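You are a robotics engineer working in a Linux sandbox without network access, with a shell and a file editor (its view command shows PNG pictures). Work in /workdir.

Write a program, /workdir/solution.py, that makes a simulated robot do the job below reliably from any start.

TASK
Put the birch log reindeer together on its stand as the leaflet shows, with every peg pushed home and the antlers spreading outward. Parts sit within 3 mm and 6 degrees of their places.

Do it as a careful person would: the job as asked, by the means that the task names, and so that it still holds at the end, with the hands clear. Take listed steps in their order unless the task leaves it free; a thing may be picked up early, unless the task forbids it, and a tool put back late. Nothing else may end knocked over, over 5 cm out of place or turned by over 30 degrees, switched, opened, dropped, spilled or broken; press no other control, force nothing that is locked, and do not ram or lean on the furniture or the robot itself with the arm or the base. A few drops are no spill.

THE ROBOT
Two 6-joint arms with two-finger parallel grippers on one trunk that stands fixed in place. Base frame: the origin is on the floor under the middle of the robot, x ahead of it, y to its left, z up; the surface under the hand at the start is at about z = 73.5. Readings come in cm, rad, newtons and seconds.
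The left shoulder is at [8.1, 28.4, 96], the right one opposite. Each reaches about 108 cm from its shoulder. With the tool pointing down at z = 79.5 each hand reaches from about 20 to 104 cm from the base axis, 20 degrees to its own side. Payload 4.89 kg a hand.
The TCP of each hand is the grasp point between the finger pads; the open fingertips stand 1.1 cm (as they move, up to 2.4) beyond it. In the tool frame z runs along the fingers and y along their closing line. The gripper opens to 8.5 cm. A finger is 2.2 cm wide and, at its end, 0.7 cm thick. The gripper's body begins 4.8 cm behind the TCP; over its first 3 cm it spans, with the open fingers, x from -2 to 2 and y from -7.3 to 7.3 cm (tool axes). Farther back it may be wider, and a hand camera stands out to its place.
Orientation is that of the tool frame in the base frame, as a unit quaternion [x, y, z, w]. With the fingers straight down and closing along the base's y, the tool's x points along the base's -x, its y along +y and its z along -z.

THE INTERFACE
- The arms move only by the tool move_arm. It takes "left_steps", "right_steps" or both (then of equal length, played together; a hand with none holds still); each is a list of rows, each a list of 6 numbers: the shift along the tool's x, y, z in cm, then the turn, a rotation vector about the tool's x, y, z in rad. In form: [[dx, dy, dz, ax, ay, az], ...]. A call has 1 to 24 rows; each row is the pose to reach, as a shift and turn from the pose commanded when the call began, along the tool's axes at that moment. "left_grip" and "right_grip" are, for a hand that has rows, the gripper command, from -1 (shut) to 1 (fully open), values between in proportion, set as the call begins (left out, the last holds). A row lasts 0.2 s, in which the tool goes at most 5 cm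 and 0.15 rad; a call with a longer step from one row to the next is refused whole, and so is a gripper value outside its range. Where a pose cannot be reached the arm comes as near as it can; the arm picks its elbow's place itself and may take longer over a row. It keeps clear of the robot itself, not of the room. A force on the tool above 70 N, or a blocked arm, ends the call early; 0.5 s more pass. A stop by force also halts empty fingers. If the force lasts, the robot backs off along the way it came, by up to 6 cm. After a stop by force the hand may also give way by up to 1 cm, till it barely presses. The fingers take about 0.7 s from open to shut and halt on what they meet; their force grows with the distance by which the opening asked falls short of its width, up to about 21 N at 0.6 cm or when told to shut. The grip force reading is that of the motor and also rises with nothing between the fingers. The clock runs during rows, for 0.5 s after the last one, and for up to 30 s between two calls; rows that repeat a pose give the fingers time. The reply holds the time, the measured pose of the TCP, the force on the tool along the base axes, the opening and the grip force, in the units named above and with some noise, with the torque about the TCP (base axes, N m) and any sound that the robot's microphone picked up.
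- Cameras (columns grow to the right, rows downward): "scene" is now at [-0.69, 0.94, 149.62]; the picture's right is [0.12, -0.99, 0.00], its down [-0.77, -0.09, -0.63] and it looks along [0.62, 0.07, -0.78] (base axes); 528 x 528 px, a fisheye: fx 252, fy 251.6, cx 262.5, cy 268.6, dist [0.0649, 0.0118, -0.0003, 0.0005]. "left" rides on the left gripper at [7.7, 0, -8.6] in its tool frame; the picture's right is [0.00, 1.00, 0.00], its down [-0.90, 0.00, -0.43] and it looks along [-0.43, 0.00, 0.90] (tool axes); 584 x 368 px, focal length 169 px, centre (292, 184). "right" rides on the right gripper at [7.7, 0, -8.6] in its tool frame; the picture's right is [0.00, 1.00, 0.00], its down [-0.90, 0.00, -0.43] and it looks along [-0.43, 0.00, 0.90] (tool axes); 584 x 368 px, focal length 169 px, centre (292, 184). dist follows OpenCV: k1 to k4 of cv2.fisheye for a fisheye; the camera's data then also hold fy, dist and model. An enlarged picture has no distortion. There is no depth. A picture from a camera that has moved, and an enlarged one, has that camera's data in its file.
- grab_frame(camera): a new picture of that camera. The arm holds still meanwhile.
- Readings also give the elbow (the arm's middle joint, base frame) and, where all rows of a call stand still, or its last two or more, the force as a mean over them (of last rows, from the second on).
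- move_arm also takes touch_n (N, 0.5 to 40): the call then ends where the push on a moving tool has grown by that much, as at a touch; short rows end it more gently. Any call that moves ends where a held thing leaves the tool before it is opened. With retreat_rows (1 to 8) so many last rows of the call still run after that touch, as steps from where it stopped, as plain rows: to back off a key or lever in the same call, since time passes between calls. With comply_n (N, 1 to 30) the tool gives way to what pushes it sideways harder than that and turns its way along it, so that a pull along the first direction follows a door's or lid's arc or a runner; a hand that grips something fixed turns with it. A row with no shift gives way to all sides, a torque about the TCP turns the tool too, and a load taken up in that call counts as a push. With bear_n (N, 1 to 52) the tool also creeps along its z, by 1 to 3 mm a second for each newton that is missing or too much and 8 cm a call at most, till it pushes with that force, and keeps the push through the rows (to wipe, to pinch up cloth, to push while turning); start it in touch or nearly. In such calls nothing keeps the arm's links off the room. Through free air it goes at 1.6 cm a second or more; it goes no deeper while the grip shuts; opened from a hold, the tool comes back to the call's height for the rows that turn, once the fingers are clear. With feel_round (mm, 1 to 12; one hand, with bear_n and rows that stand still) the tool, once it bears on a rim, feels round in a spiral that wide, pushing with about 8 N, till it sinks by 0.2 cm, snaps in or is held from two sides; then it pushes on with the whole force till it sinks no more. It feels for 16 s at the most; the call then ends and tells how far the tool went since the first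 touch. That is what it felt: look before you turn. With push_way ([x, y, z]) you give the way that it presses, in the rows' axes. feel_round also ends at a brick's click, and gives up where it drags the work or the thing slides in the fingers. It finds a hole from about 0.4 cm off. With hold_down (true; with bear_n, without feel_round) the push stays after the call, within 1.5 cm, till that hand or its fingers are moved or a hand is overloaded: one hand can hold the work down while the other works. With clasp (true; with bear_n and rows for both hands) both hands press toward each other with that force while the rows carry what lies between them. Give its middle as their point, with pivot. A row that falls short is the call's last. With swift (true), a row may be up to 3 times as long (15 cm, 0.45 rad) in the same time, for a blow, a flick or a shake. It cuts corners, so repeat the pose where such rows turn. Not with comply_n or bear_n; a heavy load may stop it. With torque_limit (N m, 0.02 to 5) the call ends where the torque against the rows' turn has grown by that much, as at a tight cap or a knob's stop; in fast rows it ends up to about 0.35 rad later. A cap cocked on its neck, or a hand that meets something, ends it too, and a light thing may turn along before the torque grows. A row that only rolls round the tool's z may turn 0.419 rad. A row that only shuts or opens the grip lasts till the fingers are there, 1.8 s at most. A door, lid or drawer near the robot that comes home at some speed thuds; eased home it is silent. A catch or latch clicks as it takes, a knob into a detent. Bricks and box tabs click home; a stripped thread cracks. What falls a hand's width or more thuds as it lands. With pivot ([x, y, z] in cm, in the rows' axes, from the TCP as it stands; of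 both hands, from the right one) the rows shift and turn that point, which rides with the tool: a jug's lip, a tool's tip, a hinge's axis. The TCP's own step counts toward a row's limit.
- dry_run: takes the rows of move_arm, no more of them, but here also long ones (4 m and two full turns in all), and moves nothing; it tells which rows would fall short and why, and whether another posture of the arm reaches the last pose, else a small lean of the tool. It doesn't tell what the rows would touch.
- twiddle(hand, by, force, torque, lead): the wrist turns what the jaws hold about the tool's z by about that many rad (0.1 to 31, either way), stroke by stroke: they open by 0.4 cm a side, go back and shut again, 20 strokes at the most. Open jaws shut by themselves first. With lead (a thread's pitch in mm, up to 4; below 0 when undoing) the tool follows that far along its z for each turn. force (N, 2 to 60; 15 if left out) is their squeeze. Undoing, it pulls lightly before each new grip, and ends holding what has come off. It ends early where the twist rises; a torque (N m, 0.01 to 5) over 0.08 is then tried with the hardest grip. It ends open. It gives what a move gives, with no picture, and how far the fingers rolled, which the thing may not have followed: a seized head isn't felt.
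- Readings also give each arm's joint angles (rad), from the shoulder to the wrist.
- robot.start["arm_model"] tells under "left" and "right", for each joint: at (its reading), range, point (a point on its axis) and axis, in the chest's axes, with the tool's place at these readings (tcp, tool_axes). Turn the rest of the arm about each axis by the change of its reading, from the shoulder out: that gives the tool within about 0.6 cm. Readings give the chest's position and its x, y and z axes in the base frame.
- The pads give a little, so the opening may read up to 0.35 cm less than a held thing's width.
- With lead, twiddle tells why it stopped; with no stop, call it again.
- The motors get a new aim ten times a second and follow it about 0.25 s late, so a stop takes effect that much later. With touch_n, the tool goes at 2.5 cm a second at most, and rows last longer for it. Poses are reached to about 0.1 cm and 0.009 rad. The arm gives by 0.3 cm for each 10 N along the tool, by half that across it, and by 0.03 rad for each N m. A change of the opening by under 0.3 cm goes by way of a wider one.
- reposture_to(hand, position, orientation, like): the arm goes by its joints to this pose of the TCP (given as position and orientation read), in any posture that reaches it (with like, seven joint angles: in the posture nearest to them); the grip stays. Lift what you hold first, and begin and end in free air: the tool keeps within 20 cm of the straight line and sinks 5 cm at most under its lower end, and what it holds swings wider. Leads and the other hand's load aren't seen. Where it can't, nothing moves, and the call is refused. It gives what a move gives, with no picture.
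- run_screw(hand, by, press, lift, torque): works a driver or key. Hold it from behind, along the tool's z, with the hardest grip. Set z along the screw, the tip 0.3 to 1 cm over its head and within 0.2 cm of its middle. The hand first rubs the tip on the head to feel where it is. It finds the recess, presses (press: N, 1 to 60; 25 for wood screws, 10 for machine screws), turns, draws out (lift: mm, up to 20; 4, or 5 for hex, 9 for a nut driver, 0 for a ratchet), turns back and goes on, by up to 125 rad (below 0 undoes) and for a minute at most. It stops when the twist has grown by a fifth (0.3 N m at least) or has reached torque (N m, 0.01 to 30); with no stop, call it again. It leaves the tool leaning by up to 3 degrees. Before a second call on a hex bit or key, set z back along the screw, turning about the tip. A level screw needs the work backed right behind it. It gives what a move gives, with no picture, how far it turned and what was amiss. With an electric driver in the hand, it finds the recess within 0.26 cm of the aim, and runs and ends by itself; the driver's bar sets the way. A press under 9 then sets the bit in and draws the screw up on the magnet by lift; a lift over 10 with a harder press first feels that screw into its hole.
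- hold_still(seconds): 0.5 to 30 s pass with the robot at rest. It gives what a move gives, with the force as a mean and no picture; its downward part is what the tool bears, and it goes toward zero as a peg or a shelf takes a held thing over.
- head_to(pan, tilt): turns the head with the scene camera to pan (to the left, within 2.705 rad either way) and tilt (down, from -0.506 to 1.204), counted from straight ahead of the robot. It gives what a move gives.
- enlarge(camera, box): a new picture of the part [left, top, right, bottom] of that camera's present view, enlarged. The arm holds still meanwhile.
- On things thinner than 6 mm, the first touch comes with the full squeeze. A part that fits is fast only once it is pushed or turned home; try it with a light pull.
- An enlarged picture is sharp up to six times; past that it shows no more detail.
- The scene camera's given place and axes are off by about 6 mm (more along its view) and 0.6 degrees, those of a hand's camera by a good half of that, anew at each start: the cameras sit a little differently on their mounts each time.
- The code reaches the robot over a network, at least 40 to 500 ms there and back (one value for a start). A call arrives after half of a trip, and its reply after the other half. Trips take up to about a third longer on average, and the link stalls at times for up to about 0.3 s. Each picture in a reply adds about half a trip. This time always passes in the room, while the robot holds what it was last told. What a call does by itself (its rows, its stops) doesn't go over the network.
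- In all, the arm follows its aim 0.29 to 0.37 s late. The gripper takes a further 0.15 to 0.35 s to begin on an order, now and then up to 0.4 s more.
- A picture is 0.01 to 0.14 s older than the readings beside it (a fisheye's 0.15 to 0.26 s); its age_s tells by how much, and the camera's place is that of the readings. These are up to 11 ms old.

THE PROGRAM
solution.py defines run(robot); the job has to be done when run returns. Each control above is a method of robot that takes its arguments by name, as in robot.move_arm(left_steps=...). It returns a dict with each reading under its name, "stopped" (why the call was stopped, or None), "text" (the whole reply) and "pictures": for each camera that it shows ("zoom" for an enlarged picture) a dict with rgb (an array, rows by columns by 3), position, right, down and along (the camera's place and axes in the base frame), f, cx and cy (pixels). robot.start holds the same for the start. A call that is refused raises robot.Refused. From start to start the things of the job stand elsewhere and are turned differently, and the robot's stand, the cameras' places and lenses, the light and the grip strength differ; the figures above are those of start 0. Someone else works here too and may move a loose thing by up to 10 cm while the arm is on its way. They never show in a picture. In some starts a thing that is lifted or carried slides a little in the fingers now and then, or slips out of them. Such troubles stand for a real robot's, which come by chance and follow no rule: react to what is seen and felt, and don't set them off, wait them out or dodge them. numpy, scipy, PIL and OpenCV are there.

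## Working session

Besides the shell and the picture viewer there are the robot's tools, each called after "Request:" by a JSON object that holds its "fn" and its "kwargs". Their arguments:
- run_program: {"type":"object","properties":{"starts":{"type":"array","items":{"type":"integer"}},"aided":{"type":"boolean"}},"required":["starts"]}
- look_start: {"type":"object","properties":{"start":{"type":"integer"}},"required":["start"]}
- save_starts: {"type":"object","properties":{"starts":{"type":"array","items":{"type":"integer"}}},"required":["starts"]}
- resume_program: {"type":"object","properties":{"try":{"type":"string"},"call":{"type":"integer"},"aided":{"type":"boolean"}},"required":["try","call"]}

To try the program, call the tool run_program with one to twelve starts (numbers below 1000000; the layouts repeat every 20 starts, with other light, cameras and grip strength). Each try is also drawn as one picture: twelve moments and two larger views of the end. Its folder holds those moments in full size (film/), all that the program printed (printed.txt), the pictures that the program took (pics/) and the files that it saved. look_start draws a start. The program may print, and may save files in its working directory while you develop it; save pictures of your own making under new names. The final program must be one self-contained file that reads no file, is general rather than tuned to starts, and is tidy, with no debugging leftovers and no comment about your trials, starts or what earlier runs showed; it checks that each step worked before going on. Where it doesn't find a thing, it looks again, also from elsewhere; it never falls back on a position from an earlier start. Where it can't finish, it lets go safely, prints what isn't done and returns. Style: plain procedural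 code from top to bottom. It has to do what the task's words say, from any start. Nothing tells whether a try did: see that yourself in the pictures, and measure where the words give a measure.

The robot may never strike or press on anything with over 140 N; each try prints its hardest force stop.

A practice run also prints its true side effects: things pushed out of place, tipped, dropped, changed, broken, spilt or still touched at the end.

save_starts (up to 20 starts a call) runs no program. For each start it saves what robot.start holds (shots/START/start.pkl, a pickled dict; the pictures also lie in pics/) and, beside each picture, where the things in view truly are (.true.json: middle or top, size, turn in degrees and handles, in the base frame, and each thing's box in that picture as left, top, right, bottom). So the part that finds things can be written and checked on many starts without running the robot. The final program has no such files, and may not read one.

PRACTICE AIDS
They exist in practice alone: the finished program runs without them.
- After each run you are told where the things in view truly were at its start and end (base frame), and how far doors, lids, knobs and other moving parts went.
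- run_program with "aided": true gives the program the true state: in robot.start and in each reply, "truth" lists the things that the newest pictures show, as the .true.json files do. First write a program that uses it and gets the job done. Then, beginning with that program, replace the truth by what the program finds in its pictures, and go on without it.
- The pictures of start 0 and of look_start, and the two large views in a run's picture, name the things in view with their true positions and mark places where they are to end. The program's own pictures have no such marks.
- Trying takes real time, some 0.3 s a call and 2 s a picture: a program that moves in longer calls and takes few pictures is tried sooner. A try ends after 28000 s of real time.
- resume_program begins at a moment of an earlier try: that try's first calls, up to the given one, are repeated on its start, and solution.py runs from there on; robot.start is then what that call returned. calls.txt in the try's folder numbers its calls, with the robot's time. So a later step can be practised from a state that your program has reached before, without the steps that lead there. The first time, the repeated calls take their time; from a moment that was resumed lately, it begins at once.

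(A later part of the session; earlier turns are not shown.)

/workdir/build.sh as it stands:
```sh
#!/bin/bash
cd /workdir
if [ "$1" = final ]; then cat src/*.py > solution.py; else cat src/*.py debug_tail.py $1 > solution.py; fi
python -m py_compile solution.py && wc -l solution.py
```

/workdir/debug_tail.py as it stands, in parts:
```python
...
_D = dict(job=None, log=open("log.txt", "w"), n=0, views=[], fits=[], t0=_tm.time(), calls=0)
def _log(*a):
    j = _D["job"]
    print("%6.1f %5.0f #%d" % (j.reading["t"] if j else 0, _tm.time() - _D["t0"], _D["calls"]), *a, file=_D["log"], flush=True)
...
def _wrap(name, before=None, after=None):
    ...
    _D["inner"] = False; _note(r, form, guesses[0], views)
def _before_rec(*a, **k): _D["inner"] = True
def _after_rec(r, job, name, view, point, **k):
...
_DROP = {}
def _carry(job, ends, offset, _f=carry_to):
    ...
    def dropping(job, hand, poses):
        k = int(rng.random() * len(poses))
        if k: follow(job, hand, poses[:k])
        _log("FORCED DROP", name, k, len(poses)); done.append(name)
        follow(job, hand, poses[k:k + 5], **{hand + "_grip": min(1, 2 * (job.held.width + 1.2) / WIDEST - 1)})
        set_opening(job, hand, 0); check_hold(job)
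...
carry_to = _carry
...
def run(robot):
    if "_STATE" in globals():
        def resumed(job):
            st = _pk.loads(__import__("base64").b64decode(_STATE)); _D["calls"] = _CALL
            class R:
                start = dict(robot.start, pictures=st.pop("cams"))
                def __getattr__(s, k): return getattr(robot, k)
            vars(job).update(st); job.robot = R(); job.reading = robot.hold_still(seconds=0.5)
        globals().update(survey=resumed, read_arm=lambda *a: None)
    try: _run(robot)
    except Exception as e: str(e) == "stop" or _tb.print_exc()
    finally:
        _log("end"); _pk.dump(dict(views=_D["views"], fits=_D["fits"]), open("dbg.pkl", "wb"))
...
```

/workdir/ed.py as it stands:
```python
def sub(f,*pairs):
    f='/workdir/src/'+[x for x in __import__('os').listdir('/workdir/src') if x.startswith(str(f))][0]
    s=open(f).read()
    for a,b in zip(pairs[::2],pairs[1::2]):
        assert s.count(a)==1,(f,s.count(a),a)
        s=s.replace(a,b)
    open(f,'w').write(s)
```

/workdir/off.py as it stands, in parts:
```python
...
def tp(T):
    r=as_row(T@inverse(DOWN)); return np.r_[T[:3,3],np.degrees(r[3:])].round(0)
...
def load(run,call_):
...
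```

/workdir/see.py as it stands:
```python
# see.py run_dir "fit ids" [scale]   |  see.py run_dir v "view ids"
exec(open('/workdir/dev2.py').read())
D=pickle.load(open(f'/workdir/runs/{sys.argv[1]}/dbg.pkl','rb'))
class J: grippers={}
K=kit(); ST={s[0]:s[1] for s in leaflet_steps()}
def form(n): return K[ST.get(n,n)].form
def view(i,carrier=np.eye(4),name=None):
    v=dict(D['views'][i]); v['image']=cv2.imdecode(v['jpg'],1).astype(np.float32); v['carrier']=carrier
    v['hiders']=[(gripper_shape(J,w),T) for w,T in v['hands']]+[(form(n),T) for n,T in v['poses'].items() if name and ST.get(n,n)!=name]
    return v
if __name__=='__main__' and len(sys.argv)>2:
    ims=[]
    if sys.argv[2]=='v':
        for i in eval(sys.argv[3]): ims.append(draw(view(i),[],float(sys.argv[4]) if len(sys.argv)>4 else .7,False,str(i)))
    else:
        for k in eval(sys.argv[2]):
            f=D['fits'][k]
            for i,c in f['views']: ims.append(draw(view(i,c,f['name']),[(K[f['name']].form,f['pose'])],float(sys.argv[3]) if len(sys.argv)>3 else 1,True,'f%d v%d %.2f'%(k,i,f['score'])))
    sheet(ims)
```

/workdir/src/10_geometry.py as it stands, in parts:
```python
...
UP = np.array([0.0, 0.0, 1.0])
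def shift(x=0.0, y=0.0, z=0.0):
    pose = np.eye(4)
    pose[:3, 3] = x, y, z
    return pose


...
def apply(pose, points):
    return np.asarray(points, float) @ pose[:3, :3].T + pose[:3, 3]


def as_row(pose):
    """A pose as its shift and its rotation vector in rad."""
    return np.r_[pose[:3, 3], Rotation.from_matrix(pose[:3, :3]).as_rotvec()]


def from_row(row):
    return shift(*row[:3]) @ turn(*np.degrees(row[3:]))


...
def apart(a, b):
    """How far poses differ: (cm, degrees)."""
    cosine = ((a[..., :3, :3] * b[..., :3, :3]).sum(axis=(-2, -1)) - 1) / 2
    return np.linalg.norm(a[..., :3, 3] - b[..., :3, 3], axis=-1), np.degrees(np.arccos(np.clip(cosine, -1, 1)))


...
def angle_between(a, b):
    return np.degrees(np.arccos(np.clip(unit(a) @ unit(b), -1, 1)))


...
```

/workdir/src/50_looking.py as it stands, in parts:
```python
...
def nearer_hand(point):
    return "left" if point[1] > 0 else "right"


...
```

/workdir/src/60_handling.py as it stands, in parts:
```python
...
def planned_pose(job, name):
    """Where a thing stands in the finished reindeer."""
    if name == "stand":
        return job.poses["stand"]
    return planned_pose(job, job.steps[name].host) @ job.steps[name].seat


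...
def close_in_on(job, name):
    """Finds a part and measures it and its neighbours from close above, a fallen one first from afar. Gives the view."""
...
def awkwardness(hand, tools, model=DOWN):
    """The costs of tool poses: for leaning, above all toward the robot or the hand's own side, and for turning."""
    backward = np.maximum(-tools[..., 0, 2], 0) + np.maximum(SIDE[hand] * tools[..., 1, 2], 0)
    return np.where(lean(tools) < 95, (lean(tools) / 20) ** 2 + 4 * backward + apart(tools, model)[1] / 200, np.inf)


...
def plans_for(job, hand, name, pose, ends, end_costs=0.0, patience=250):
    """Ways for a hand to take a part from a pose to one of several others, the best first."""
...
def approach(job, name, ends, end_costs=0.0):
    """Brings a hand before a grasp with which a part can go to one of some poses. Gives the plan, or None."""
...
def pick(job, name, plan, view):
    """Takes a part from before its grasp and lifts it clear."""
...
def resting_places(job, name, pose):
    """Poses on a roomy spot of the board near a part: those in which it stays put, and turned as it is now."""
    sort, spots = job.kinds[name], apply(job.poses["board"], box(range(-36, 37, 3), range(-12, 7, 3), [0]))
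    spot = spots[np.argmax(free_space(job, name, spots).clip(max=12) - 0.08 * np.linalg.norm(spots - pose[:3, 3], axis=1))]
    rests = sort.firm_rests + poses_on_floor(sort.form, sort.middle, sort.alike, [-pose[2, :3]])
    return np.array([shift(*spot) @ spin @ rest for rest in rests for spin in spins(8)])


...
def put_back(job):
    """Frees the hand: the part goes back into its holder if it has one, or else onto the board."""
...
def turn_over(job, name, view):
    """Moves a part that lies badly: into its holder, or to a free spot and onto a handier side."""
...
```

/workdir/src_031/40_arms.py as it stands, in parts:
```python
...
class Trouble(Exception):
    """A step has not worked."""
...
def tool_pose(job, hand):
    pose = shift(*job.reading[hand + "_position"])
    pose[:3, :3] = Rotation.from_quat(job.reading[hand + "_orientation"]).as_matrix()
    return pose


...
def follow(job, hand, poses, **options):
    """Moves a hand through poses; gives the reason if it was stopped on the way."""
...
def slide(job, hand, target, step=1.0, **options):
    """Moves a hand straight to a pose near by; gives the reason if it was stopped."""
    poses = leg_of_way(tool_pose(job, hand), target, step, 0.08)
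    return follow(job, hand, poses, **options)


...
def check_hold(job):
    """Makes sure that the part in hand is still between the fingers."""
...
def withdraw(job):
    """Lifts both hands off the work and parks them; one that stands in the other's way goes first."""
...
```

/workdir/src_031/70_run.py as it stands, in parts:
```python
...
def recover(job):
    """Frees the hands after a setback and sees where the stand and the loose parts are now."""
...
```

```bash
cd /workdir; python - <<'E'
s=open('debug_tail.py').read()
s=s.replace('''    except Exception as e: str(e) == "stop" or _tb.print_exc()''','''    except Exception as e: print(e) if str(e) in ("stop", "time cap") else print(_tb.format_exc()[-900:])''')
s=s.replace('''        if k: follow(job, hand, poses[:k])
        _log("FORCED DROP", name, k, len(poses)); done.append(name)
''','''        k = int(k * rng.random() ** _D.get("early", 0)); done.append(name)
        if k and follow(job, hand, poses[:k]): check_hold(job); raise Trouble("stopped")
        _log("FORCED DROP", name, k, len(poses))
''')
s=s.replace('''def _before_rec(''','''def _after_depth(r, job, name, sightings):
    _D["inner"] = False; _log("depth", name, "%.2f" % r[1], [np.round(apart(r[0], p), 1).tolist() for _, p in sightings], "base %.0f" % angle_between(*[v["pose"][:3, 3] - r[0][:3, 3] for v, _ in sightings]))
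_wrap("fit_in_depth", after=_after_depth)
def _found(v, job, name):
    f = job.kinds[name].form; mid = apply(job.poses[name], (f["corners"].min(0) + f["corners"].max(0)) / 2); word = job.steps[name].sort
    tr = next((t for t in ([t for t in v["truth"] or [] if word in t["name"].split()] for v in _D["views"][::-1]) if t), None)
    if tr and name in job.fallen:
        t = min(tr, key=lambda t: np.linalg.norm(mid - t["centre"])); _log("FOUND", name, mid, "off %.1f" % np.linalg.norm(mid - t["centre"]), "tilt %.0f/%.0f" % (angle_between(job.poses[name][:3, 2], UP), t["tilt"]))
_wrap("close_in_on", after=_found)
def _before_rec(''')
open('debug_tail.py','w').write(s)
E
cat > drill.py <<'E'
_D["cap"] = 2700; _D["early"] = 0.5
_DROP.update(leg=1, body=1, neck=1, head=1, antler=1, nose=1)
def seat_of(job, name): return planned_pose(job, name)
def assemble(job):
    rng = _D.setdefault("rng", np.random.default_rng(int(abs(job.robot.start["left_position"][0] * 1e3 + job.robot.start["right_position"][1] * 1e5))))
    names = [["first antler", "second antler"][rng.integers(2)]] + list(rng.permutation(["nose", "neck", "head", "body", "leg %d" % rng.integers(1, 5)]))
    names.insert(3, "second antler" if names[0] == "first antler" else "first antler")
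    for name in map(str, names):
        drops, tries = 0, 0
        while tries < 6:
            tries += 1
            try:
                view = close_in_on(job, name)
                ends = seat_of(job, name) @ job.kinds[name].alike
                plan = approach(job, name, ends)
                if not plan:
                    _D["dropped"] = [name]; turn_over(job, name, view); continue
                pick(job, name, plan, view)
                _log("PICKED", name, "after", tries)
                if drops == 1:
                    _D["dropped"] = [name]; put_back(job); withdraw(job); break
                drops, tries, _D["dropped"] = drops + 1, 0, []
                carry_to(job, ends, seat_of(job, name)[:3, 2] * 3.2)
            except Trouble as trouble:
                _D["dropped"] = [name]
                if "nowhere" in str(trouble): job.poses.pop(name, None); job.steps.pop(name) if name in ("first antler", "second antler", "nose") else None; break
                recover(job)
        else: _log("!! GAVE UP", name)
E
cat > dr <<'E'
#!/bin/bash
for r in /workdir/runs/$1*; do echo == $(basename $r); grep -h '!!\|PICKED\|FOUND\|FORCED\|turn_over\|drag_clear\| depth\|end$' $r/log.txt | grep -v "left the fingers" | sed 's/  */ /g; s/\[ /[/g; s/ \]/]/g; s/^ *[0-9.]* //' | cut -c1-130; done
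E
chmod +x dr; ./build.sh drill.py
```

```text
2052 solution.py
```

Request:
{"fn": "run_program", "kwargs": {"starts": [55,56,57,58,59,60], "aided": true}}

```text
start 55: the program ran to its end; ended at 989 s after 557 calls; force stops 0; side effects: none; picture: runs/032_start55/film.png
truly, at the start (base frame, cm): birch leg middle [49.5, -22.5, 79.0], turned -90.0 degrees; birch leg middle [49.5, -27.5, 79.0], turned -90.0 degrees; birch leg middle [49.5, -32.5, 79.0], turned -90.0 degrees; birch leg middle [49.5, -37.5, 79.0], turned -90.0 degrees; birch log body middle [45.2, 21.5, 77.4], turned 126.0 degrees; reindeer neck middle [43.9, -20.2, 76.6], turned 54.0 degrees; birch log head middle [28.2, 9.1, 76.0], turned 166.0 degrees; antler middle [33.4, -30.5, 78.3], turned 90.0 degrees; antler middle [37.7, -35.5, 78.3], turned -90.0 degrees; reindeer nose middle [35.6, 26.2, 76.7], turned 90.0 degrees; leaflet middle [67.9, -5.0, 87.7], turned -90.0 degrees; big lime striped ribbon spool middle [79.8, -64.0, 76.8], turned -90.0 degrees; reindeer project board middle [49.3, -5.0, 75.6], turned -90.0 degrees; oval log stand middle [42.5, -5.0, 75.4], turned -90.0 degrees
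truly, at the end (base frame, cm): birch leg middle [49.5, -22.5, 79.0], turned -90.0 degrees; birch leg middle [49.5, -27.5, 79.0], turned -90.0 degrees; birch leg middle [49.6, -32.4, 79.0], turned 28.0 degrees; birch leg middle [49.5, -37.5, 79.0], turned -90.0 degrees; birch log body middle [48.3, 22.0, 77.4], turned -180.0 degrees; reindeer neck middle [30.6, -11.0, 76.6], turned -180.0 degrees; birch log head middle [33.5, 13.0, 76.0], turned 0.0 degrees; antler middle [33.4, -30.5, 78.3], turned 90.0 degrees; antler middle [31.2, 1.5, 74.7], turned 157.0 degrees; reindeer nose middle [35.8, 35.6, 75.1], turned -43.0 degrees
The nose does not go into its holder: there is no way to carry the nose to its place.
The nose does not get to a free spot: there is no way to carry the nose to its place.
The first antler does not go into its holder: there is no way to carry the first antler to its place.
Not done: leg 1, leg 2, leg 3, leg 4, body, neck, head, first antler, second antler, nose.

start 56: the program ran to its end; ended at 1082 s after 525 calls; force stops 0; side effects: none; picture: runs/032_start56/film.png
truly, at the start (base frame, cm): birch leg middle [54.6, -12.5, 79.0], turned -90.0 degrees; birch leg middle [54.6, -17.5, 79.0], turned -90.0 degrees; birch leg middle [54.6, -22.5, 79.0], turned -90.0 degrees; birch leg middle [54.6, -27.5, 79.0], turned -90.0 degrees; birch log body middle [49.6, 28.8, 77.4], turned -172.0 degrees; reindeer neck middle [30.1, 5.2, 76.6], turned -148.0 degrees; birch log head middle [29.5, 25.4, 76.0], turned -106.0 degrees; antler middle [38.4, -20.5, 78.3], turned 90.0 degrees; antler middle [42.7, -25.5, 78.3], turned -90.0 degrees; reindeer nose middle [40.5, 36.2, 76.7], turned 90.0 degrees; leaflet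 middle [72.9, 5.0, 87.7], turned -90.0 degrees; oval log stand middle [47.5, 5.0, 75.4], turned -90.0 degrees; reindeer project board middle [54.3, 5.0, 75.6], turned -90.0 degrees
truly, at the end (base frame, cm): birch leg middle [54.6, -12.4, 79.0], turned 73.0 degrees; birch leg middle [54.6, -17.5, 79.0], turned -90.0 degrees; birch leg middle [54.6, -22.5, 79.0], turned -90.0 degrees; birch leg middle [54.6, -27.5, 79.0], turned -90.0 degrees; birch log body middle [51.0, 26.0, 77.4], turned -1.0 degrees; reindeer neck middle [35.6, 14.0, 75.5], turned -9.0 degrees; birch log head middle [35.6, 26.0, 76.0], turned -1.0 degrees; antler middle [38.4, -20.5, 78.3], turned 90.0 degrees; antler middle [47.6, -31.1, 75.4], turned 180.0 degrees; reindeer nose middle [50.1, 40.8, 75.1], turned 75.0 degrees
The first antler does not go into its holder: there is no way to carry the first antler to its place.
The nose does not go into its holder: there is no way to carry the nose to its place.
Not done: leg 1, leg 2, leg 3, leg 4, body, neck, head, first antler, second antler, nose.

start 57: the program ran to its end; ended at 1007 s after 602 calls; force stops 0; side effects: none; picture: runs/032_start57/film.png
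truly, at the start (base frame, cm): birch leg middle [49.5, -7.5, 79.0], turned -90.0 degrees; birch leg middle [49.5, -12.5, 79.0], turned -90.0 degrees; birch leg middle [49.5, -17.5, 79.0], turned -90.0 degrees; birch leg middle [49.5, -22.5, 79.0], turned -90.0 degrees; birch log body middle [44.1, 23.8, 77.4], turned -178.0 degrees; reindeer neck middle [46.6, -28.0, 76.6], turned -121.0 degrees; birch log head middle [31.5, 28.7, 76.0], turned 30.0 degrees; antler middle [33.4, -15.5, 78.3], turned 90.0 degrees; antler middle [37.7, -20.5, 78.3], turned -90.0 degrees; reindeer nose middle [35.6, 41.2, 76.7], turned 90.0 degrees; leaflet middle [67.9, 10.0, 87.7], turned -90.0 degrees; reindeer project board middle [49.3, 10.0, 75.6], turned -90.0 degrees; oval log stand middle [42.6, 10.0, 75.4], turned -90.0 degrees
truly, at the end (base frame, cm): birch leg middle [49.5, -7.5, 79.0], turned -90.0 degrees; birch leg middle [49.5, -12.5, 79.0], turned -83.0 degrees; birch leg middle [49.5, -17.5, 79.0], turned -90.0 degrees; birch leg middle [49.5, -22.5, 79.0], turned -90.0 degrees; birch log body middle [48.2, 24.9, 77.4], turned -180.0 degrees; reindeer neck middle [30.4, 4.0, 76.6], turned 0.0 degrees; birch log head middle [30.5, 28.0, 76.0], turned -135.0 degrees; antler middle [33.4, -15.5, 78.3], turned 90.0 degrees; antler middle [47.8, 40.1, 74.7], turned -118.0 degrees; reindeer nose middle [42.2, 34.0, 75.1], turned -15.0 degrees
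The first antler does not go into its holder: there is no way to carry the first antler to its place.
The first antler does not go into its holder: there is no way to carry the first antler to its place.
The nose does not go into its holder: there is no way to carry the nose to its place.
Not done: leg 1, leg 2, leg 3, leg 4, body, neck, head, first antler, second antler, nose.

start 58: the program ran to its end; ended at 1367 s after 632 calls; force stops 0; side effects: none; picture: runs/032_start58/film.png
truly, at the start (base frame, cm): birch leg middle [54.5, -22.5, 79.0], turned -90.0 degrees; birch leg middle [54.5, -27.5, 79.0], turned -90.0 degrees; birch leg middle [54.5, -32.5, 79.0], turned -90.0 degrees; birch leg middle [54.5, -37.5, 79.0], turned -90.0 degrees; birch log body middle [52.4, 15.0, 77.4], turned -40.0 degrees; reindeer neck middle [37.7, 0.0, 76.6], turned 172.0 degrees; birch log head middle [42.6, 34.6, 76.0], turned 31.0 degrees; antler middle [38.4, -30.5, 78.3], turned 90.0 degrees; antler middle [42.7, -35.5, 78.3], turned -90.0 degrees; reindeer nose middle [40.6, 26.2, 76.7], turned 90.0 degrees; leaflet middle [72.9, -5.0, 87.7], turned -90.0 degrees; reindeer project board middle [54.3, -5.0, 75.6], turned -90.0 degrees; oval log stand middle [47.5, -5.0, 75.4], turned -90.0 degrees
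truly, at the end (base frame, cm): birch leg middle [54.5, -22.5, 79.0], turned -90.0 degrees; birch leg middle [54.5, -27.5, 79.0], turned -90.0 degrees; birch leg middle [54.6, -32.4, 79.0], turned -93.0 degrees; birch leg middle [54.5, -37.5, 79.0], turned -90.0 degrees; birch log body middle [53.9, 16.1, 77.4], turned 0.0 degrees; reindeer neck middle [35.6, 1.1, 76.6], turned 180.0 degrees; birch log head middle [53.6, 28.1, 76.4], turned -180.0 degrees; antler middle [35.3, 12.9, 74.7], turned -42.0 degrees; antler middle [44.2, 10.5, 74.7], turned -111.0 degrees; reindeer nose middle [35.8, 31.4, 75.1], turned 179.0 degrees
The second antler does not go into its holder: there is no way to carry the second antler to its place.
The first antler does not go into its holder: there is no way to carry the first antler to its place.
The nose does not go into its holder: there is no way to carry the nose to its place.
Not done: leg 1, leg 2, leg 3, leg 4, body, neck, head, first antler, second antler, nose.

start 59: the program ran to its end; ended at 1498 s after 645 calls; force stops 0; side effects: none; picture: runs/032_start59/film.png
truly, at the start (base frame, cm): birch leg middle [49.5, -17.5, 79.0], turned -90.0 degrees; birch leg middle [49.5, -22.5, 79.0], turned -90.0 degrees; birch leg middle [49.5, -27.5, 79.0], turned -90.0 degrees; birch leg middle [49.5, -32.5, 79.0], turned -90.0 degrees; birch log body middle [49.4, 30.6, 77.4], turned 31.0 degrees; reindeer neck middle [54.6, 8.2, 76.6], turned 96.0 degrees; birch log head middle [27.8, 19.3, 76.0], turned -9.0 degrees; antler middle [33.4, -25.5, 78.3], turned 90.0 degrees; antler middle [37.7, -30.5, 78.3], turned -90.0 degrees; reindeer nose middle [35.6, 31.2, 76.7], turned 90.0 degrees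; leaflet middle [67.9, 0.0, 87.7], turned -90.0 degrees; reindeer project board middle [49.3, 0.0, 75.6], turned -90.0 degrees; oval log stand middle [42.5, 0.0, 75.4], turned -90.0 degrees; big lime striped ribbon spool middle [79.8, -59.0, 76.8], turned -90.0 degrees
truly, at the end (base frame, cm): birch leg middle [49.5, -17.5, 79.0], turned -90.0 degrees; birch leg middle [49.6, -22.5, 79.0], turned 96.0 degrees; birch leg middle [49.5, -27.5, 79.0], turned -90.0 degrees; birch leg middle [49.5, -32.5, 79.0], turned -90.0 degrees; birch log body middle [45.2, 21.0, 77.4], turned -180.0 degrees; reindeer neck middle [30.5, -6.1, 75.5], turned 11.0 degrees; birch log head middle [30.5, 12.1, 76.4], turned -90.0 degrees; antler middle [32.8, -13.7, 75.5], turned 86.0 degrees; antler middle [33.4, -25.5, 78.3], turned 90.0 degrees
The first antler does not go into its holder: there is no way to carry the first antler to its place.
The nose does not go into its holder: there is no way to carry the nose to its place.
Not done: leg 1, leg 2, leg 3, leg 4, body, neck, head, first antler, second antler, nose.

start 60: the program ran to its end; ended at 1136 s after 636 calls; force stops 0; side effects: none; picture: runs/032_start60/film.png
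truly, at the start (base frame, cm): birch leg middle [49.5, -7.5, 79.0], turned -90.0 degrees; birch leg middle [49.5, -12.5, 79.0], turned -90.0 degrees; birch leg middle [49.5, -17.5, 79.0], turned -90.0 degrees; birch leg middle [49.5, -22.5, 79.0], turned -90.0 degrees; birch log body middle [55.7, 41.9, 77.4], turned 66.0 degrees; reindeer neck middle [30.6, -27.6, 76.6], turned 95.0 degrees; birch log head middle [46.3, 27.2, 76.0], turned 121.0 degrees; antler middle [33.4, -15.5, 78.3], turned 90.0 degrees; antler middle [37.7, -20.5, 78.3], turned -90.0 degrees; leaflet middle [67.9, 10.0, 87.7], turned -90.0 degrees; reindeer project board middle [49.3, 10.0, 75.6], turned -90.0 degrees; oval log stand middle [42.6, 10.0, 75.4], turned -90.0 degrees; big lime striped ribbon spool middle [79.8, -49.0, 76.8], turned -90.0 degrees
truly, at the end (base frame, cm): birch leg middle [49.5, -7.5, 79.0], turned -90.0 degrees; birch leg middle [49.5, -12.5, 79.0], turned -90.0 degrees; birch leg middle [49.6, -17.5, 79.0], turned 71.0 degrees; birch leg middle [49.5, -22.5, 79.0], turned -90.0 degrees; birch log body middle [48.9, 43.0, 77.4], turned 0.0 degrees; reindeer neck middle [30.6, 4.1, 75.5], turned 11.0 degrees; birch log head middle [45.6, 27.5, 76.0], turned 10.0 degrees; antler middle [33.4, -15.5, 78.3], turned 90.0 degrees; antler middle [42.6, -25.9, 75.4], turned -180.0 degrees; reindeer nose middle [30.6, 27.9, 75.1], turned -105.0 degrees
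The nose does not go into its holder: there is no way to carry the nose to its place.
The first antler does not go into its holder: there is no way to carry the first antler to its place.
The head does not get to a free spot: the head has left the fingers.
Not done: leg 1, leg 2, leg 3, leg 4, body, neck, head, first antler, second antler, nose.
```

```bash
cd /workdir; ./dr 032 | grep -v "PICKED.* after 1$" | grep -v "FORCED" | cut -c1-125
```

```text
== 032_start55
357 #120 depth second antler 0.75 [[3.2, 176.1], [0.0, 0.5]] base 30
373 #121 FOUND second antler [33.31 -16.37 75.47] off 0.1 tilt 50/50
526 #187 depth head 0.78 [[0.1, 0.5], [0.0, 0.2]] base 30
526 #187 FOUND head [28.36 8.93 76.1] off 0.1 tilt 0/0
642 #246 depth nose 0.75 [[0.1, 2.6], [0.1, 1.7]] base 32
642 #246 FOUND nose [35.78 35.49 75.1] off 0.0 tilt 75/74
665 #257 !! carry_to there is no way to carry the nose to its place
666 #257 !! carry_to there is no way to carry the nose to its place
796 #304 depth first antler 0.70 [[0.1, 0.9], [0.1, 0.3]] base 43
796 #304 FOUND first antler [56.65 -5.86 77.21] off 0.1 tilt 147/147
797 #304 turn_over first antler
810 #304 drag_clear first antler
899 #319 depth first antler 0.74 [[0.2, 1.0], [0.0, 0.3]] base 42
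899 #319 FOUND first antler [56.66 -5.54 77.15] off 0.1 tilt 146/146
900 #319 turn_over first antler
922 #319 drag_clear first antler
999 #334 depth first antler 0.72 [[0.3, 1.8], [0.0, 0.5]] base 51
999 #334 FOUND first antler [56.59 -4.9 77.1] off 0.0 tilt 142/142
1000 #334 turn_over first antler
1010 #334 drag_clear first antler
1091 #349 depth first antler 0.65 [[0.3, 2.3], [0.1, 0.9]] base 28
1091 #349 FOUND first antler [55.22 -1.98 74.86] off 0.2 tilt 92/90
1121 #361 PICKED first antler after 4
1121 #361 !! carry_to there is no way to carry the first antler to its place
1263 #412 depth leg 3 0.70 [[0.1, 2.4], [0.1, 6.1]] base 32
1263 #412 FOUND leg 3 [55.38 -32.3 75.24] off 0.0 tilt 90/90
1445 #481 depth body 0.77 [[0.1, 0.8], [0.0, 0.2]] base 27
1450 #482 FOUND body [45.77 22.12 77.56] off 0.2 tilt 1/0
1589 #539 depth neck 0.72 [[0.0, 0.8], [0.0, 0.4]] base 29
1589 #539 FOUND neck [43.91 -18.2 76.65] off 0.1 tilt 0/0
1626 #557 end
== 032_start56
351 #118 depth first antler 0.81 [[5.1, 160.5], [0.1, 0.8]] base 42
351 #118 FOUND first antler [45.23 -25.51 75.93] off 0.0 tilt 63/63
387 #128 !! carry_to there is no way to carry the first antler to its place
518 #175 depth leg 1 0.79 [[0.1, 2.4], [0.1, 7.0]] base 29
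518 #175 FOUND leg 1 [53.35 -6.47 75.22] off 0.1 tilt 90/90
695 #248 depth nose 0.72 [[0.0, 7.5], [0.0, 4.3]] base 41
695 #248 FOUND nose [40.78 44.86 75.05] off 0.1 tilt 71/74
713 #258 !! carry_to there is no way to carry the nose to its place
948 #313 depth second antler 0.74 [[0.1, 0.9], [0.4, 6.8]] base 51
948 #313 FOUND second antler [36.71 -18.8 75.99] off 0.1 tilt 63/63
1184 #386 depth body 0.76 [[0.1, 1.0], [0.0, 0.6]] base 30
1184 #386 FOUND body [48.07 9.5 79.53] off 0.1 tilt 1/0
1350 #443 depth neck 0.56 [[0.2, 4.0], [2.4, 178.6]] base 29
1350 #443 FOUND neck [36.92 7.51 75.44] off 0.1 tilt 91/90
1529 #505 depth head 0.78 [[0.1, 0.8], [0.1, 0.5]] base 30
1537 #507 FOUND head [40.52 16.34 76.08] off 0.1 tilt 0/0
1577 #525 end
== 032_start57
380 #120 depth first antler 0.69 [[0.1, 1.0], [0.2, 2.0]] base 31
394 #121 FOUND first antler [39.94 -21.3 75.42] off 0.0 tilt 100/100
405 #121 turn_over first antler
450 #131 !! carry_to there is no way to carry the first antler to its place
450 #131 !! carry_to there is no way to carry the first antler to its place
564 #161 depth first antler 0.73 [[0.3, 1.1], [0.1, 0.8]] base 30
564 #161 FOUND first antler [48.73 39.35 74.7] off 0.1 tilt 90/90
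579 #166 !! pick the first antler has moved
640 #187 depth first antler 0.73 [[0.2, 1.5], [0.1, 0.6]] base 30
640 #187 FOUND first antler [45.84 48.61 74.71] off 0.0 tilt 90/90
658 #196 PICKED first antler after 3
658 #196 !! carry_to there is no way to carry the first antler to its place
774 #255 depth nose 0.76 [[0.1, 2.3], [0.0, 1.7]] base 40
774 #255 FOUND nose [35.4 49.52 75.07] off 0.1 tilt 72/74
790 #265 !! carry_to there is no way to carry the nose to its place
913 #314 depth neck 0.72 [[0.1, 1.4], [0.0, 0.5]] base 28
913 #314 FOUND neck [44.47 -2.47 76.68] off 0.1 tilt 0/0
1121 #377 depth second antler 0.79 [[0.0, 0.2], [0.1, 0.3]] base 35
1121 #377 FOUND second antler [31.61 -11.95 75.42] off 0.1 tilt 50/50
1322 #449 depth body 0.78 [[0.0, 0.6], [0.1, 0.3]] base 26
1322 #449 FOUND body [43.49 17.21 79.49] off 0.1 tilt 1/0
1455 #508 FOUND leg 2 [49.43 -12.53 79.08] off 0.1 tilt 179/0
1604 #581 depth head 0.76 [[0.0, 0.7], [0.1, 0.2]] base 26
1610 #583 FOUND head [31.86 28.19 75.98] off 0.0 tilt 0/0
1653 #602 end
== 032_start58
388 #118 depth second antler 0.66 [[0.0, 0.1], [0.0, 0.2]] base 18
388 #118 FOUND second antler [37.62 -23.76 75.34] off 0.1 tilt 64/64
432 #133 turn_over second antler
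526 #160 depth second antler 0.67 [[0.0, 0.4], [0.1, 1.3]] base 30
532 #161 FOUND second antler [34.88 13.35 74.73] off 0.1 tilt 90/90
559 #171 PICKED second antler after 2
559 #171 !! carry_to there is no way to carry the second antler to its place
687 #217 depth neck 0.68 [[0.0, 1.0], [0.0, 1.2]] base 30
687 #217 FOUND neck [38.29 -0.05 76.61] off 0.1 tilt 0/0
894 #277 depth head 0.75 [[0.0, 0.2], [0.1, 0.3]] base 32
900 #278 FOUND head [49.34 6.34 76.38] off 0.1 tilt 45/45
1095 #339 depth first antler 0.64 [[0.0, 0.2], [0.1, 1.0]] base 29
1103 #340 FOUND first antler [60.83 5.78 74.69] off 0.0 tilt 90/90
1121 #348 !! pick the fingers did not get round the first antler: stopped in row 7 (left hand): the force on the tool changed
1236 #372 depth first antler 0.63 [[0.1, 0.6], [0.0, 1.5]] base 30
1244 #373 FOUND first antler [60.83 5.76 74.76] off 0.1 tilt 89/90
1263 #380 !! pick the fingers did not get round the first antler: stopped in row 8 (left hand): the force on the tool changed
1375 #404 depth first antler 0.62 [[0.0, 1.2], [0.1, 1.6]] base 29
1383 #405 FOUND first antler [60.83 5.79 74.65] off 0.1 tilt 89/90
1411 #417 PICKED first antler after 3
1411 #417 !! carry_to there is no way to carry the first antler to its place
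1579 #468 FOUND leg 3 [54.37 -32.52 79.14] off 0.2 tilt 179/0
1772 #544 depth body 0.74 [[0.1, 1.1], [0.0, 0.2]] base 28
1780 #547 FOUND body [52.17 13.78 77.57] off 0.2 tilt 1/0
1974 #613 depth nose 0.81 [[0.1, 0.9], [0.1, 1.3]] base 33
1974 #613 FOUND nose [37.36 44.62 74.21] off 0.1 tilt 76/74
1989 #623 !! carry_to there is no way to carry the nose to its place
2005 #632 end
== 032_start59
366 #118 depth first antler 0.74 [[0.3, 1.9], [0.0, 0.1]] base 41
366 #118 FOUND first antler [56.64 -6.71 77.23] off 0.1 tilt 147/146
369 #118 turn_over first antler
385 #118 drag_clear first antler
473 #133 depth first antler 0.79 [[0.5, 16.2], [0.1, 0.2]] base 52
473 #133 FOUND first antler [56.65 -6.42 77.22] off 0.1 tilt 146/146
474 #133 turn_over first antler
490 #133 drag_clear first antler
567 #148 depth first antler 0.80 [[0.7, 2.3], [0.0, 0.6]] base 41
567 #148 FOUND first antler [56.67 -6.47 77.15] off 0.1 tilt 147/146
569 #148 turn_over first antler
581 #148 drag_clear first antler
662 #163 depth first antler 0.77 [[0.1, 0.3], [0.0, 0.2]] base 41
662 #163 FOUND first antler [56.6 -5.7 77.06] off 0.0 tilt 142/142
663 #163 turn_over first antler
674 #163 drag_clear first antler
733 #178 depth first antler 0.70 [[0.1, 4.0], [0.0, 1.1]] base 26
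741 #179 FOUND first antler [55.34 -2.76 74.77] off 0.1 tilt 90/90
762 #189 PICKED first antler after 5
762 #189 !! carry_to there is no way to carry the first antler to its place
808 #209 !! pick the head has moved
866 #234 PICKED head after 2
936 #256 depth head 0.73 [[0.0, 0.3], [0.0, 0.1]] base 27
942 #257 FOUND head [30.43 9.09 76.34] off 0.1 tilt 62/62
1108 #313 depth neck 0.58 [[2.4, 179.8], [0.1, 4.2]] base 28
1108 #313 FOUND neck [51.32 7.55 75.49] off 0.0 tilt 90/90
1538 #416 depth second antler 0.74 [[0.1, 0.7], [0.0, 0.2]] base 36
1545 #418 FOUND second antler [39.76 18.76 74.74] off 0.1 tilt 90/90
1759 #492 depth nose 0.85 [[0.1, 6.4], [0.1, 11.4]] base 31
1759 #492 FOUND nose [35.13 43.4 74.96] off 0.1 tilt 66/65
1779 #502 !! carry_to there is no way to carry the nose to its place
1935 #549 depth body 0.77 [[0.2, 1.3], [0.0, 0.2]] base 27
1943 #550 FOUND body [46.15 14.85 77.54] off 0.2 tilt 1/0
2121 #613 depth leg 2 0.76 [[0.0, 3.3], [0.0, 5.6]] base 30
2121 #613 FOUND leg 2 [45.51 -6.59 77.14] off 0.1 tilt 90/90
2192 #645 end
== 032_start60
384 #121 depth second antler 0.76 [[0.2, 1.0], [0.1, 0.6]] base 55
384 #121 FOUND second antler [33.56 -0.86 75.5] off 0.1 tilt 50/50
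575 #201 depth nose 0.86 [[0.5, 4.3], [1.2, 109.7]] base 31
575 #201 FOUND nose [37.13 54.34 74.73] off 0.1 tilt 46/45
601 #212 !! carry_to there is no way to carry the nose to its place
710 #259 depth neck 0.56 [[2.4, 178.0], [0.1, 3.9]] base 58
710 #259 FOUND neck [26.29 -18.36 75.53] off 0.1 tilt 90/90
932 #318 depth first antler 0.71 [[0.3, 0.3], [0.1, 0.6]] base 41
932 #318 FOUND first antler [39.7 -20.78 75.91] off 0.0 tilt 63/63
962 #328 !! carry_to there is no way to carry the first antler to its place
1105 #378 depth head 0.76 [[0.1, 0.2], [0.1, 0.2]] base 29
1111 #379 FOUND head [46.31 27.03 76.01] off 0.0 tilt 0/0
1537 #510 depth leg 3 0.75 [[0.1, 5.4], [0.0, 5.7]] base 30
1537 #510 FOUND leg 3 [45.63 14.49 77.2] off 0.1 tilt 90/90
1552 #517 !! pick the fingers did not get round the leg 3: stopped in row 8 (left hand): the force on the tool changed by as 
1650 #545 depth leg 3 0.74 [[0.0, 1.8], [0.0, 0.3]] base 30
1650 #545 FOUND leg 3 [45.63 14.49 77.16] off 0.1 tilt 90/90
1675 #555 PICKED leg 3 after 2
1835 #617 depth body 0.78 [[0.1, 1.1], [0.1, 0.6]] base 27
1840 #618 FOUND body [55.35 41.99 77.49] off 0.1 tilt 0/0
1881 #636 end
```

```bash
cd /workdir; ./fl 032_start57 121 166 | grep -v " fit" | head -50; cat t26.py; ls runs/032_start55 runs/032_start57 | grep state | tr '\n' ' '
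```

```text
#121 FOUND first antler [39.94 -21.3 75.42] off 0.0 tilt 100/100
#121 plan first antler None
#121 turn_over first antler
#121 plan first antler None
#122 move right 1 {'right_grip': 0.5176470588235293} [38.88 -21.18 86.38 0.29 0 134.97] w 6.48 
#124 move right 4 {} [42.21 -21.3 82.23 14.95 6.88 139.9] w 6.48 
#124 plan first antler right w4.25 open 6.5 lean 13 0 cost 19.0
#124 pick first antler
#127 move right 8 {'touch_n': 5} [41.12 -21.37 77.32 14.8 6.73 139.92] w 6.48 
#130 move right 1 {'right_grip': -1.0} [41.12 -21.37 77.32 14.8 6.73 139.92] w 4.26 
#131 move right 4 {'touch_n': 10} [41.1 -21.37 79.6 14.8 6.73 139.92] w 4.26 
#131 !! carry_to there is no way to carry the first antler to its place
#131 recover
#131 put_back
#131 push_home
#131 !! carry_to there is no way to carry the first antler to its place
#133 move right 20 {} [46.85 29.93 88.71 2.57 -6.31 37.48] w 4.26 
#134 move right 8 {} [47.84 38.53 79.78 9.07 -8.5 5.4] w 4.26 
#134 lower_and_let_go
#135 let_go
#136 move right 1 {'right_grip': 0.14117647058823524} [47.89 38.54 77.16 9.07 -8.5 5.4] w 4.91 
#137 move right 1 {'touch_n': 5} [48.28 38.63 77.12 9.07 -8.39 5.4] w 4.91 
#138 move right 9 {'touch_n': 5} [47.53 37.64 82.66 9.07 -8.5 5.4] w 4.91 
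#138 withdraw
#139 move right 6 {'touch_n': 10} [47.47 37.62 86.61 9.07 -8.5 5.4] w 4.91 
#141 move right 20 {} [46.01 -24.67 106.69 0.34 -3.09 1.26] w 4.91 
#142 move right 5 {} [45.98 -31.94 109.05 0.11 -0.34 -0.11] w 4.91 
#142 follow_stand
#143 seek_with body scene
#145 seek_with neck scene
#147 seek_with head scene
#149 seek_with first antler scene
#151 rec none first antler 49 [77.16 -13.96 74.44]
#152 close_in_on first antler
#152 look_down_on left first antler
#154 move left 6 {} [49.23 39.37 96.65 0.24 0.12 -45.03] w 8.52 
#156 look_down_on left first antler
#158 move left 20 {} [47.91 40.68 86.48 0 0.4 111.6] w 8.52 
#159 move left 3 {} [47.89 40.76 85.99 -0.15 0.44 134.87] w 8.52 
#161 depth first antler 0.73 [[0.3, 1.1], [0.1, 0.8]] base 30
#161 FOUND first antler [48.73 39.35 74.7] off 0.1 tilt 90/90
#162 move left 1 {'left_grip': 0.5176470588235293} [47.89 40.75 86. -0.15 0.44 134.82] w 6.43 
#164 move left 16 {} [46.61 38.54 81.82 2.64 -14.25 7.93] w 6.43 
#164 plan first antler left w4.25 open 6.5 lean 15 75 cost 19.3
#164 pick first antler
#166 !! pick the first antler has moved
#166 recover
#166 withdraw
exec(open('/workdir/off.py').read())
run=sys.argv[1]
job=load(run,int(sys.argv[2])); name=sys.argv[3]
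if len(sys.argv)>4: job.poses[name]=from_row(np.r_[eval(sys.argv[4])[:3],np.radians(eval(sys.argv[4])[3:])])
sort=job.kinds[name]; T=job.poses[name]; B=job.poses['board']
print(apply(inverse(B),apply(T,sort.middle)), (inverse(B)@T)[:3,2], as_row(inverse(B)@job.poses['leaflet']))
for hand in HANDS:
    g,w,c=grasps_on(job,name,T); others=things(job,name); S=T@g
    print(name,hand,len(g),sorted(set(w)))
    n=0
    for r,i in enumerate(np.argsort(c+awkwardness(hand,S))):
        fo=free_opening(job,S[i],w[i],(1.1,.7,.35),others,.1)
        if r<4 or fo:
            j=posture_for(job.arms[hand],S[i])
            print('  ',r,w[i],tp(S[i]),round(room(job,[(gripper_shape(job,w[i]),S[i])],others),2),fo,round(room_between([(gripper_shape(job, w[i] + 0.5), S[i])], [(sort.form, T)]),2),j is not None and room_lacking(job,job.arms[hand],j,others))
            n+=1
        if n>15: break
state_111.pkl state_152.pkl state_178.pkl state_206.pkl state_237.pkl state_264.pkl state_296.pkl state_311.pkl state_326.pkl state_341.pkl state_371.pkl state_404.pkl state_443.pkl state_473.pkl state_500.pkl state_531.pkl state_80.pkl state_112.pkl state_152.pkl state_178.pkl state_204.pkl state_235.pkl state_274.pkl state_305.pkl state_334.pkl state_369.pkl state_408.pkl state_441.pkl state_467.pkl state_500.pkl state_540.pkl state_573.pkl state_80.pkl 
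```

```bash
cd /workdir; ./fl 032_start55 304 319 | head -24; python - <<'E'
import pickle,numpy as np
D=pickle.load(open('/workdir/runs/032_start57/dbg.pkl','rb')); last=None
for v in D['views'][20:60]:
    t=[(t['centre'],t['tilt']) for t in (v['truth'] or []) if 'antler' in t['name']]
    if t and t!=last: print(v['id'],v['cam'],t); last=t
E
```

```text
#304 fit91 antler [91] 0.74 [59.77 -5.56 78.32 4.25 -146.7 3.41] d [2.54 0.28 1.43 0 0 0.]
#304 fit92 antler [90, 91] 0.70 [59.78 -5.61 78.37 4.5 -146.65 3.64] d [0.01 0.01 -0.09 0.1 0.84 0.12]
#304 fit93 antler [90, 91] 0.70 [59.78 -5.61 78.37 4.5 -146.65 3.64] d [0 0 0 0 0 0.]
#304 depth first antler 0.70 [[0.1, 0.9], [0.1, 0.3]] base 43
#304 FOUND first antler [56.65 -5.86 77.21] off 0.1 tilt 147/147
#304 plan first antler None
#304 turn_over first antler
#304 plan first antler None
#304 plan first antler None
#304 drag_clear first antler
#305 move right 1 {'right_grip': -1.0} [57.39 -10.46 86.89 23.1 -23.48 87.38] w 0.01 
#307 move right 14 {} [57.51 -5.94 87.82 0.23 0.23 -10.78] w 0.01 
#308 move right 20 {'touch_n': 2} [57.51 -5.89 81.94 0.23 0.23 -10.78] w 0.01 
#309 move right 12 {'touch_n': 2} [57.53 -5.9 80.23 0.23 0.23 -10.78] w 0.01 STOP 7 the force on the tool
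#310 move right 20 {'bear_n': 3} [54.95 -5.43 79.83 0.23 0.11 -10.78] w 0.01 
#311 move right 6 {} [54.91 -5.43 83.74 0.23 0.23 -10.78] w 0.01 
#311 close_in_on first antler
#311 look_down_on right first antler
#313 move right 6 {} [58.08 -5.27 98.82 -0.35 -0.12 33.94] w 0.01 
#315 fit94 antler [92] 0.78 [59.74 -5.18 78.44 2.29 -147.19 11.14] d [2.53 0.65 1.61 0 0 0.]
#315 look_down_on right first antler
#317 move right 7 {} [56.32 -10.02 86.91 20.82 -25.34 77.01] w 0.01 
#319 fit95 antler [93] 0.71 [59.78 -5.17 78.3 2.48 -146.37 10.77] d [2.57 0.38 1.41 0 0 0.]
#319 fit96 antler [92, 93] 0.74 [59.79 -5.16 78.28 2.53 -146.21 11.19] d [0.04 0.02 -0.16 -0.05 0.97 0.14]
20 scene [([33.4, -15.5, 78.3], 3), ([37.7, -20.5, 78.3], 3)]
26 scene [([33.4, -15.5, 78.3], 3), ([39.9, -21.3, 75.4], 100)]
41 scene [([33.4, -15.5, 78.3], 3), ([48.8, 39.3, 74.7], 90)]
53 left [([33.4, -15.5, 78.3], 3), ([45.8, 48.6, 74.7], 90)]
```

```bash
cd /workdir; OMP_NUM_THREADS=1 python t26.py 032_start55 296 "first antler" "[59.78,-5.61,78.37,4.5,-146.65,3.64]" 2>&1 | head -44; python see.py 032_start55 "[90,92]" 1
```

```text
[ 0.882 14.664  2.434] [ 0.062 -0.546 -0.835] [ 0.064 16.188 -0.    -0.    -0.    -0.   ]
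first antler left 246 [np.float64(0.6), np.float64(0.8), np.float64(4.25)]
   0 0.6 [57. -6. 78. -2.  3.  4.] 0.72 2.8000000000000003 0.25 [0. 0. 0.]
   1 0.6 [ 57.  -6.  78.  -1. -12.   4.] 0.58 2.8000000000000003 0.25 [0. 0. 0.]
   2 0.6 [57. -6. 78. -2.  3.  4.] 0.8 2.8000000000000003 0.25 [0. 0. 0.]
   3 0.6 [58. -6. 78. -2.  3.  4.] 0.17 2.8000000000000003 0.25 [0. 0. 0.]
   4 0.6 [ 58.  -6.  78.  -1. -12.   4.] 0.12 2.8000000000000003 0.25 [0. 0. 0.]
   5 0.6 [ 56.  -6.  78.  -1. -12.   4.] 0.51 2.8000000000000003 0.25 [0. 0. 0.]
   7 0.6 [  57.   -6.   78.   18.   -2. -175.] 0.44 2.8000000000000003 0.25 [0. 0. 0.]
   9 0.6 [56. -6. 78. -2.  3.  4.] 0.82 2.8000000000000003 0.25 [0. 0. 0.]
   13 0.6 [ 56.  -6.  77.  -1. -12.   4.] 0.44 2.8000000000000003 0.25 [0. 0. 0.]
   14 0.6 [  56.   -6.   78.   18.   -2. -175.] 0.51 2.8000000000000003 0.25 [0. 0. 0.]
   16 0.6 [ 57.  -6.  78.  -1. -27.   4.] 0.47 2.8000000000000003 0.25 [0. 0. 0.]
   20 0.6 [ 56.  -6.  77.  -1. -27.   4.] 0.2 2.8000000000000003 0.25 [0. 0. 0.]
   21 0.6 [ 57.  -6.  78.  -1. -27.   4.] 0.21 2.8000000000000003 0.25 [0. 0. 0.]
   22 0.6 [  56.   -6.   77.   18.   -2. -175.] 0.44 2.8000000000000003 0.25 [0. 0. 0.]
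   25 0.6 [57. -6. 78. -2. 18.  4.] 0.26 2.8000000000000003 0.25 [0. 0. 0.]
   26 0.6 [  57.   -6.   78.   41.   -1. -171.] 0.47 2.8000000000000003 0.25 [0. 0. 0.]
first antler right 246 [np.float64(0.6), np.float64(0.8), np.float64(4.25)]
   0 0.6 [57. -6. 78. -2.  3.  4.] 0.72 2.8000000000000003 0.25 [0. 0. 0.]
   1 0.6 [ 57.  -6.  78.  -1. -12.   4.] 0.58 2.8000000000000003 0.25 [0. 0. 0.]
   2 0.6 [57. -6. 78. -2.  3.  4.] 0.8 2.8000000000000003 0.25 [0. 0. 0.]
   3 0.6 [58. -6. 78. -2.  3.  4.] 0.17 2.8000000000000003 0.25 [0. 0. 0.]
   4 0.6 [ 58.  -6.  78.  -1. -12.   4.] 0.12 2.8000000000000003 0.25 [0. 0. 0.]
   5 0.6 [ 56.  -6.  78.  -1. -12.   4.] 0.51 2.8000000000000003 0.25 [0. 0. 0.]
   7 0.6 [  57.   -6.   78.   18.   -2. -175.] 0.44 2.8000000000000003 0.25 [0. 0. 0.]
   9 0.6 [56. -6. 78. -2.  3.  4.] 0.82 2.8000000000000003 0.25 [0. 0. 0.]
   11 0.6 [ 56.  -6.  77.  -1. -12.   4.] 0.44 2.8000000000000003 0.25 [0. 0. 0.]
   14 0.6 [  56.   -6.   78.   18.   -2. -175.] 0.51 2.8000000000000003 0.25 [0. 0. 0.]
   16 0.6 [ 57.  -6.  78.  -1. -27.   4.] 0.47 2.8000000000000003 0.25 [0. 0. 0.]
   17 0.6 [ 57.  -6.  78.  -1. -27.   4.] 0.21 2.8000000000000003 0.25 [0. 0. 0.]
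   18 0.6 [ 56.  -6.  77.  -1. -27.   4.] 0.2 2.8000000000000003 0.25 [0. 0. 0.]
   22 0.6 [  56.   -6.   77.   18.   -2. -175.] 0.44 2.8000000000000003 0.25 [0. 0. 0.]
   25 0.6 [57. -6. 78. -2. 18.  4.] 0.26 2.8000000000000003 0.25 [0. 0. 0.]
   26 0.6 [  57.   -6.   78.   41.   -1. -171.] 0.47 2.8000000000000003 0.25 [0. 0. 0.]
```

View /workdir/pics/a.png

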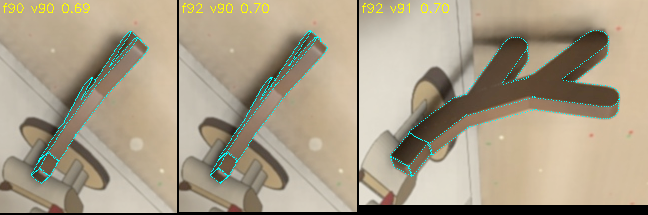

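```bash
cd /workdir; for a in "032_start58 343 348" "032_start58 376 380" "032_start60 513 517"; do grep " move " runs/$(echo $a | cut -d' ' -f1)/log.txt | awk -v a=$(echo $a | cut -d' ' -f2) -v b=$(echo $a | cut -d' ' -f3) '{n=substr($3,2)+0; if(n>=a&&n<=b) print}' | sed 's/  */ /g' | cut -c1-140; done
python - <<'E'
from ed import sub
sub(60,'''    costs = (costs + awkwardness(hand, starts, tool_pose(job, hand)))[:, None] + awkwardness(hand, endings) + end_costs
''','''    costs = (costs + awkwardness(hand, starts, tool_pose(job, hand)))[:, None] + awkwardness(hand, endings) + end_costs
    costs[(endings @ shift(z=-8))[..., 2, 3] < job.poses["board"][2, 3] + 3] = np.inf
''','''    stopped = slide(job, hand, job.poses[name] @ plan.grasp, touch_n=5)
''','''    stopped = slide(job, hand, job.poses[name] @ plan.grasp, touch_n=5)
    if stopped and apart(tool_pose(job, hand), job.poses[name] @ plan.grasp)[0] < 0.35:
        stopped = slide(job, hand, tool_pose(job, hand) @ shift(z=-0.15))
''')
E
cat > t39.py <<'E'
exec(open('/workdir/off.py').read())
def seat_of(job,name): return planned_pose(job,name)
for run,st,p in(('032_start55',296,[59.78,-5.61,78.37,4.5,-146.65,3.64]),):
    job=load(run,st); name='first antler'; job.poses[name]=from_row(np.r_[p[:3],np.radians(p[3:])]); job.fallen={name}; sort=job.kinds[name]
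    t=time.time(); places,seats=resting_places(job,name,job.poses[name]),seat_of(job,name)@sort.alike
    onward=[next(plans_for(job,nearer_hand(place[:3,3]),name,place,seats,patience=12),None) for place in places]
    print([o and round(o.cost) for o in onward],time.time()-t)
    plan=approach(job,name,places,np.array([60.0 if each is None else each.cost for each in onward]))
    print(plan and (plan.hand,plan.width,plan.cost,as_row(plan.end),tp(plan.end@plan.grasp),tp(job.poses[name]@plan.grasp)),time.time()-t)
E
OMP_NUM_THREADS=1 python t39.py
```

```text
 745.5 1111 #343 move left 20 {} [ 60.17 -0.49 80.94 40.7 11.06 -16.35] F [-0.1, 0.3, -0.2] w 1.51 
 748.5 1113 #344 move left 10 {} [ 59.92 -2.98 79.23 49.85 44.61 -87.61] F [0.1, -0.4, -0.7] w 1.51 
 753.9 1119 #347 move left 8 {'touch_n': 5} [ 60.44 0.27 77.25 50.42 44.1 -87.67] F [-1.0, -0.6, 0.7] w 1.51 STOP stopped in row 7 (left han
 756.5 1121 #348 move left 8 {} [ 59.77 -4.08 79.85 50.39 44.21 -87.74] F [-0.7, 0.4, -0.1] w 1.51 
 837.3 1254 #376 move left 10 {} [ 59.97 -2.67 79.33 49.87 43.3 -87.4 ] F [-0.2, 0.3, 0.1] w 1.51 
 843.0 1260 #379 move left 8 {'touch_n': 5} [ 60.44 0.99 76.89 50.52 43.4 -87.6 ] F [-0.5, -0.1, -0.6] w 1.51 STOP stopped in row 8 (left ha
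 845.7 1263 #380 move left 8 {} [ 59.86 -3.31 79.47 50.51 43.52 -87.58] F [-0.1, -0.7, 0.6] w 1.51 
 920.6 1543 #513 move left 8 {} [ 39.07 14.3 82.8 65.28 -3.44 -158.81] F [0.5, 0.1, 0.1] w 3.81 
 925.7 1549 #516 move left 8 {'touch_n': 5} [ 42.62 14.44 79.14 65.85 -9.41 -156.84] F [-0.1, -0.6, 0.4] w 3.81 STOP stopped in row 8 (left 
 928.1 1552 #517 move left 8 {} [ 39. 14.65 82.53 65.85 -9.41 -156.84] F [-0.3, 0.0, 0.8] w 3.81 
[17, 18, 20, 21, 20, 14, 14, 16, 17, 16, 14, 19, 20, 21, 20, 19, None, None, None, None, None, None, None, None] 3.81889271736145
('right', np.float64(0.6), np.float64(60.815999600541716), array([33.114,  0.833, 78.342, -0.134, -2.556, -0.   ]), array([31.,  1., 78., -1.,  3., -6.]), array([57., -6., 78., -2.,  3.,  4.])) 5.148125648498535
```

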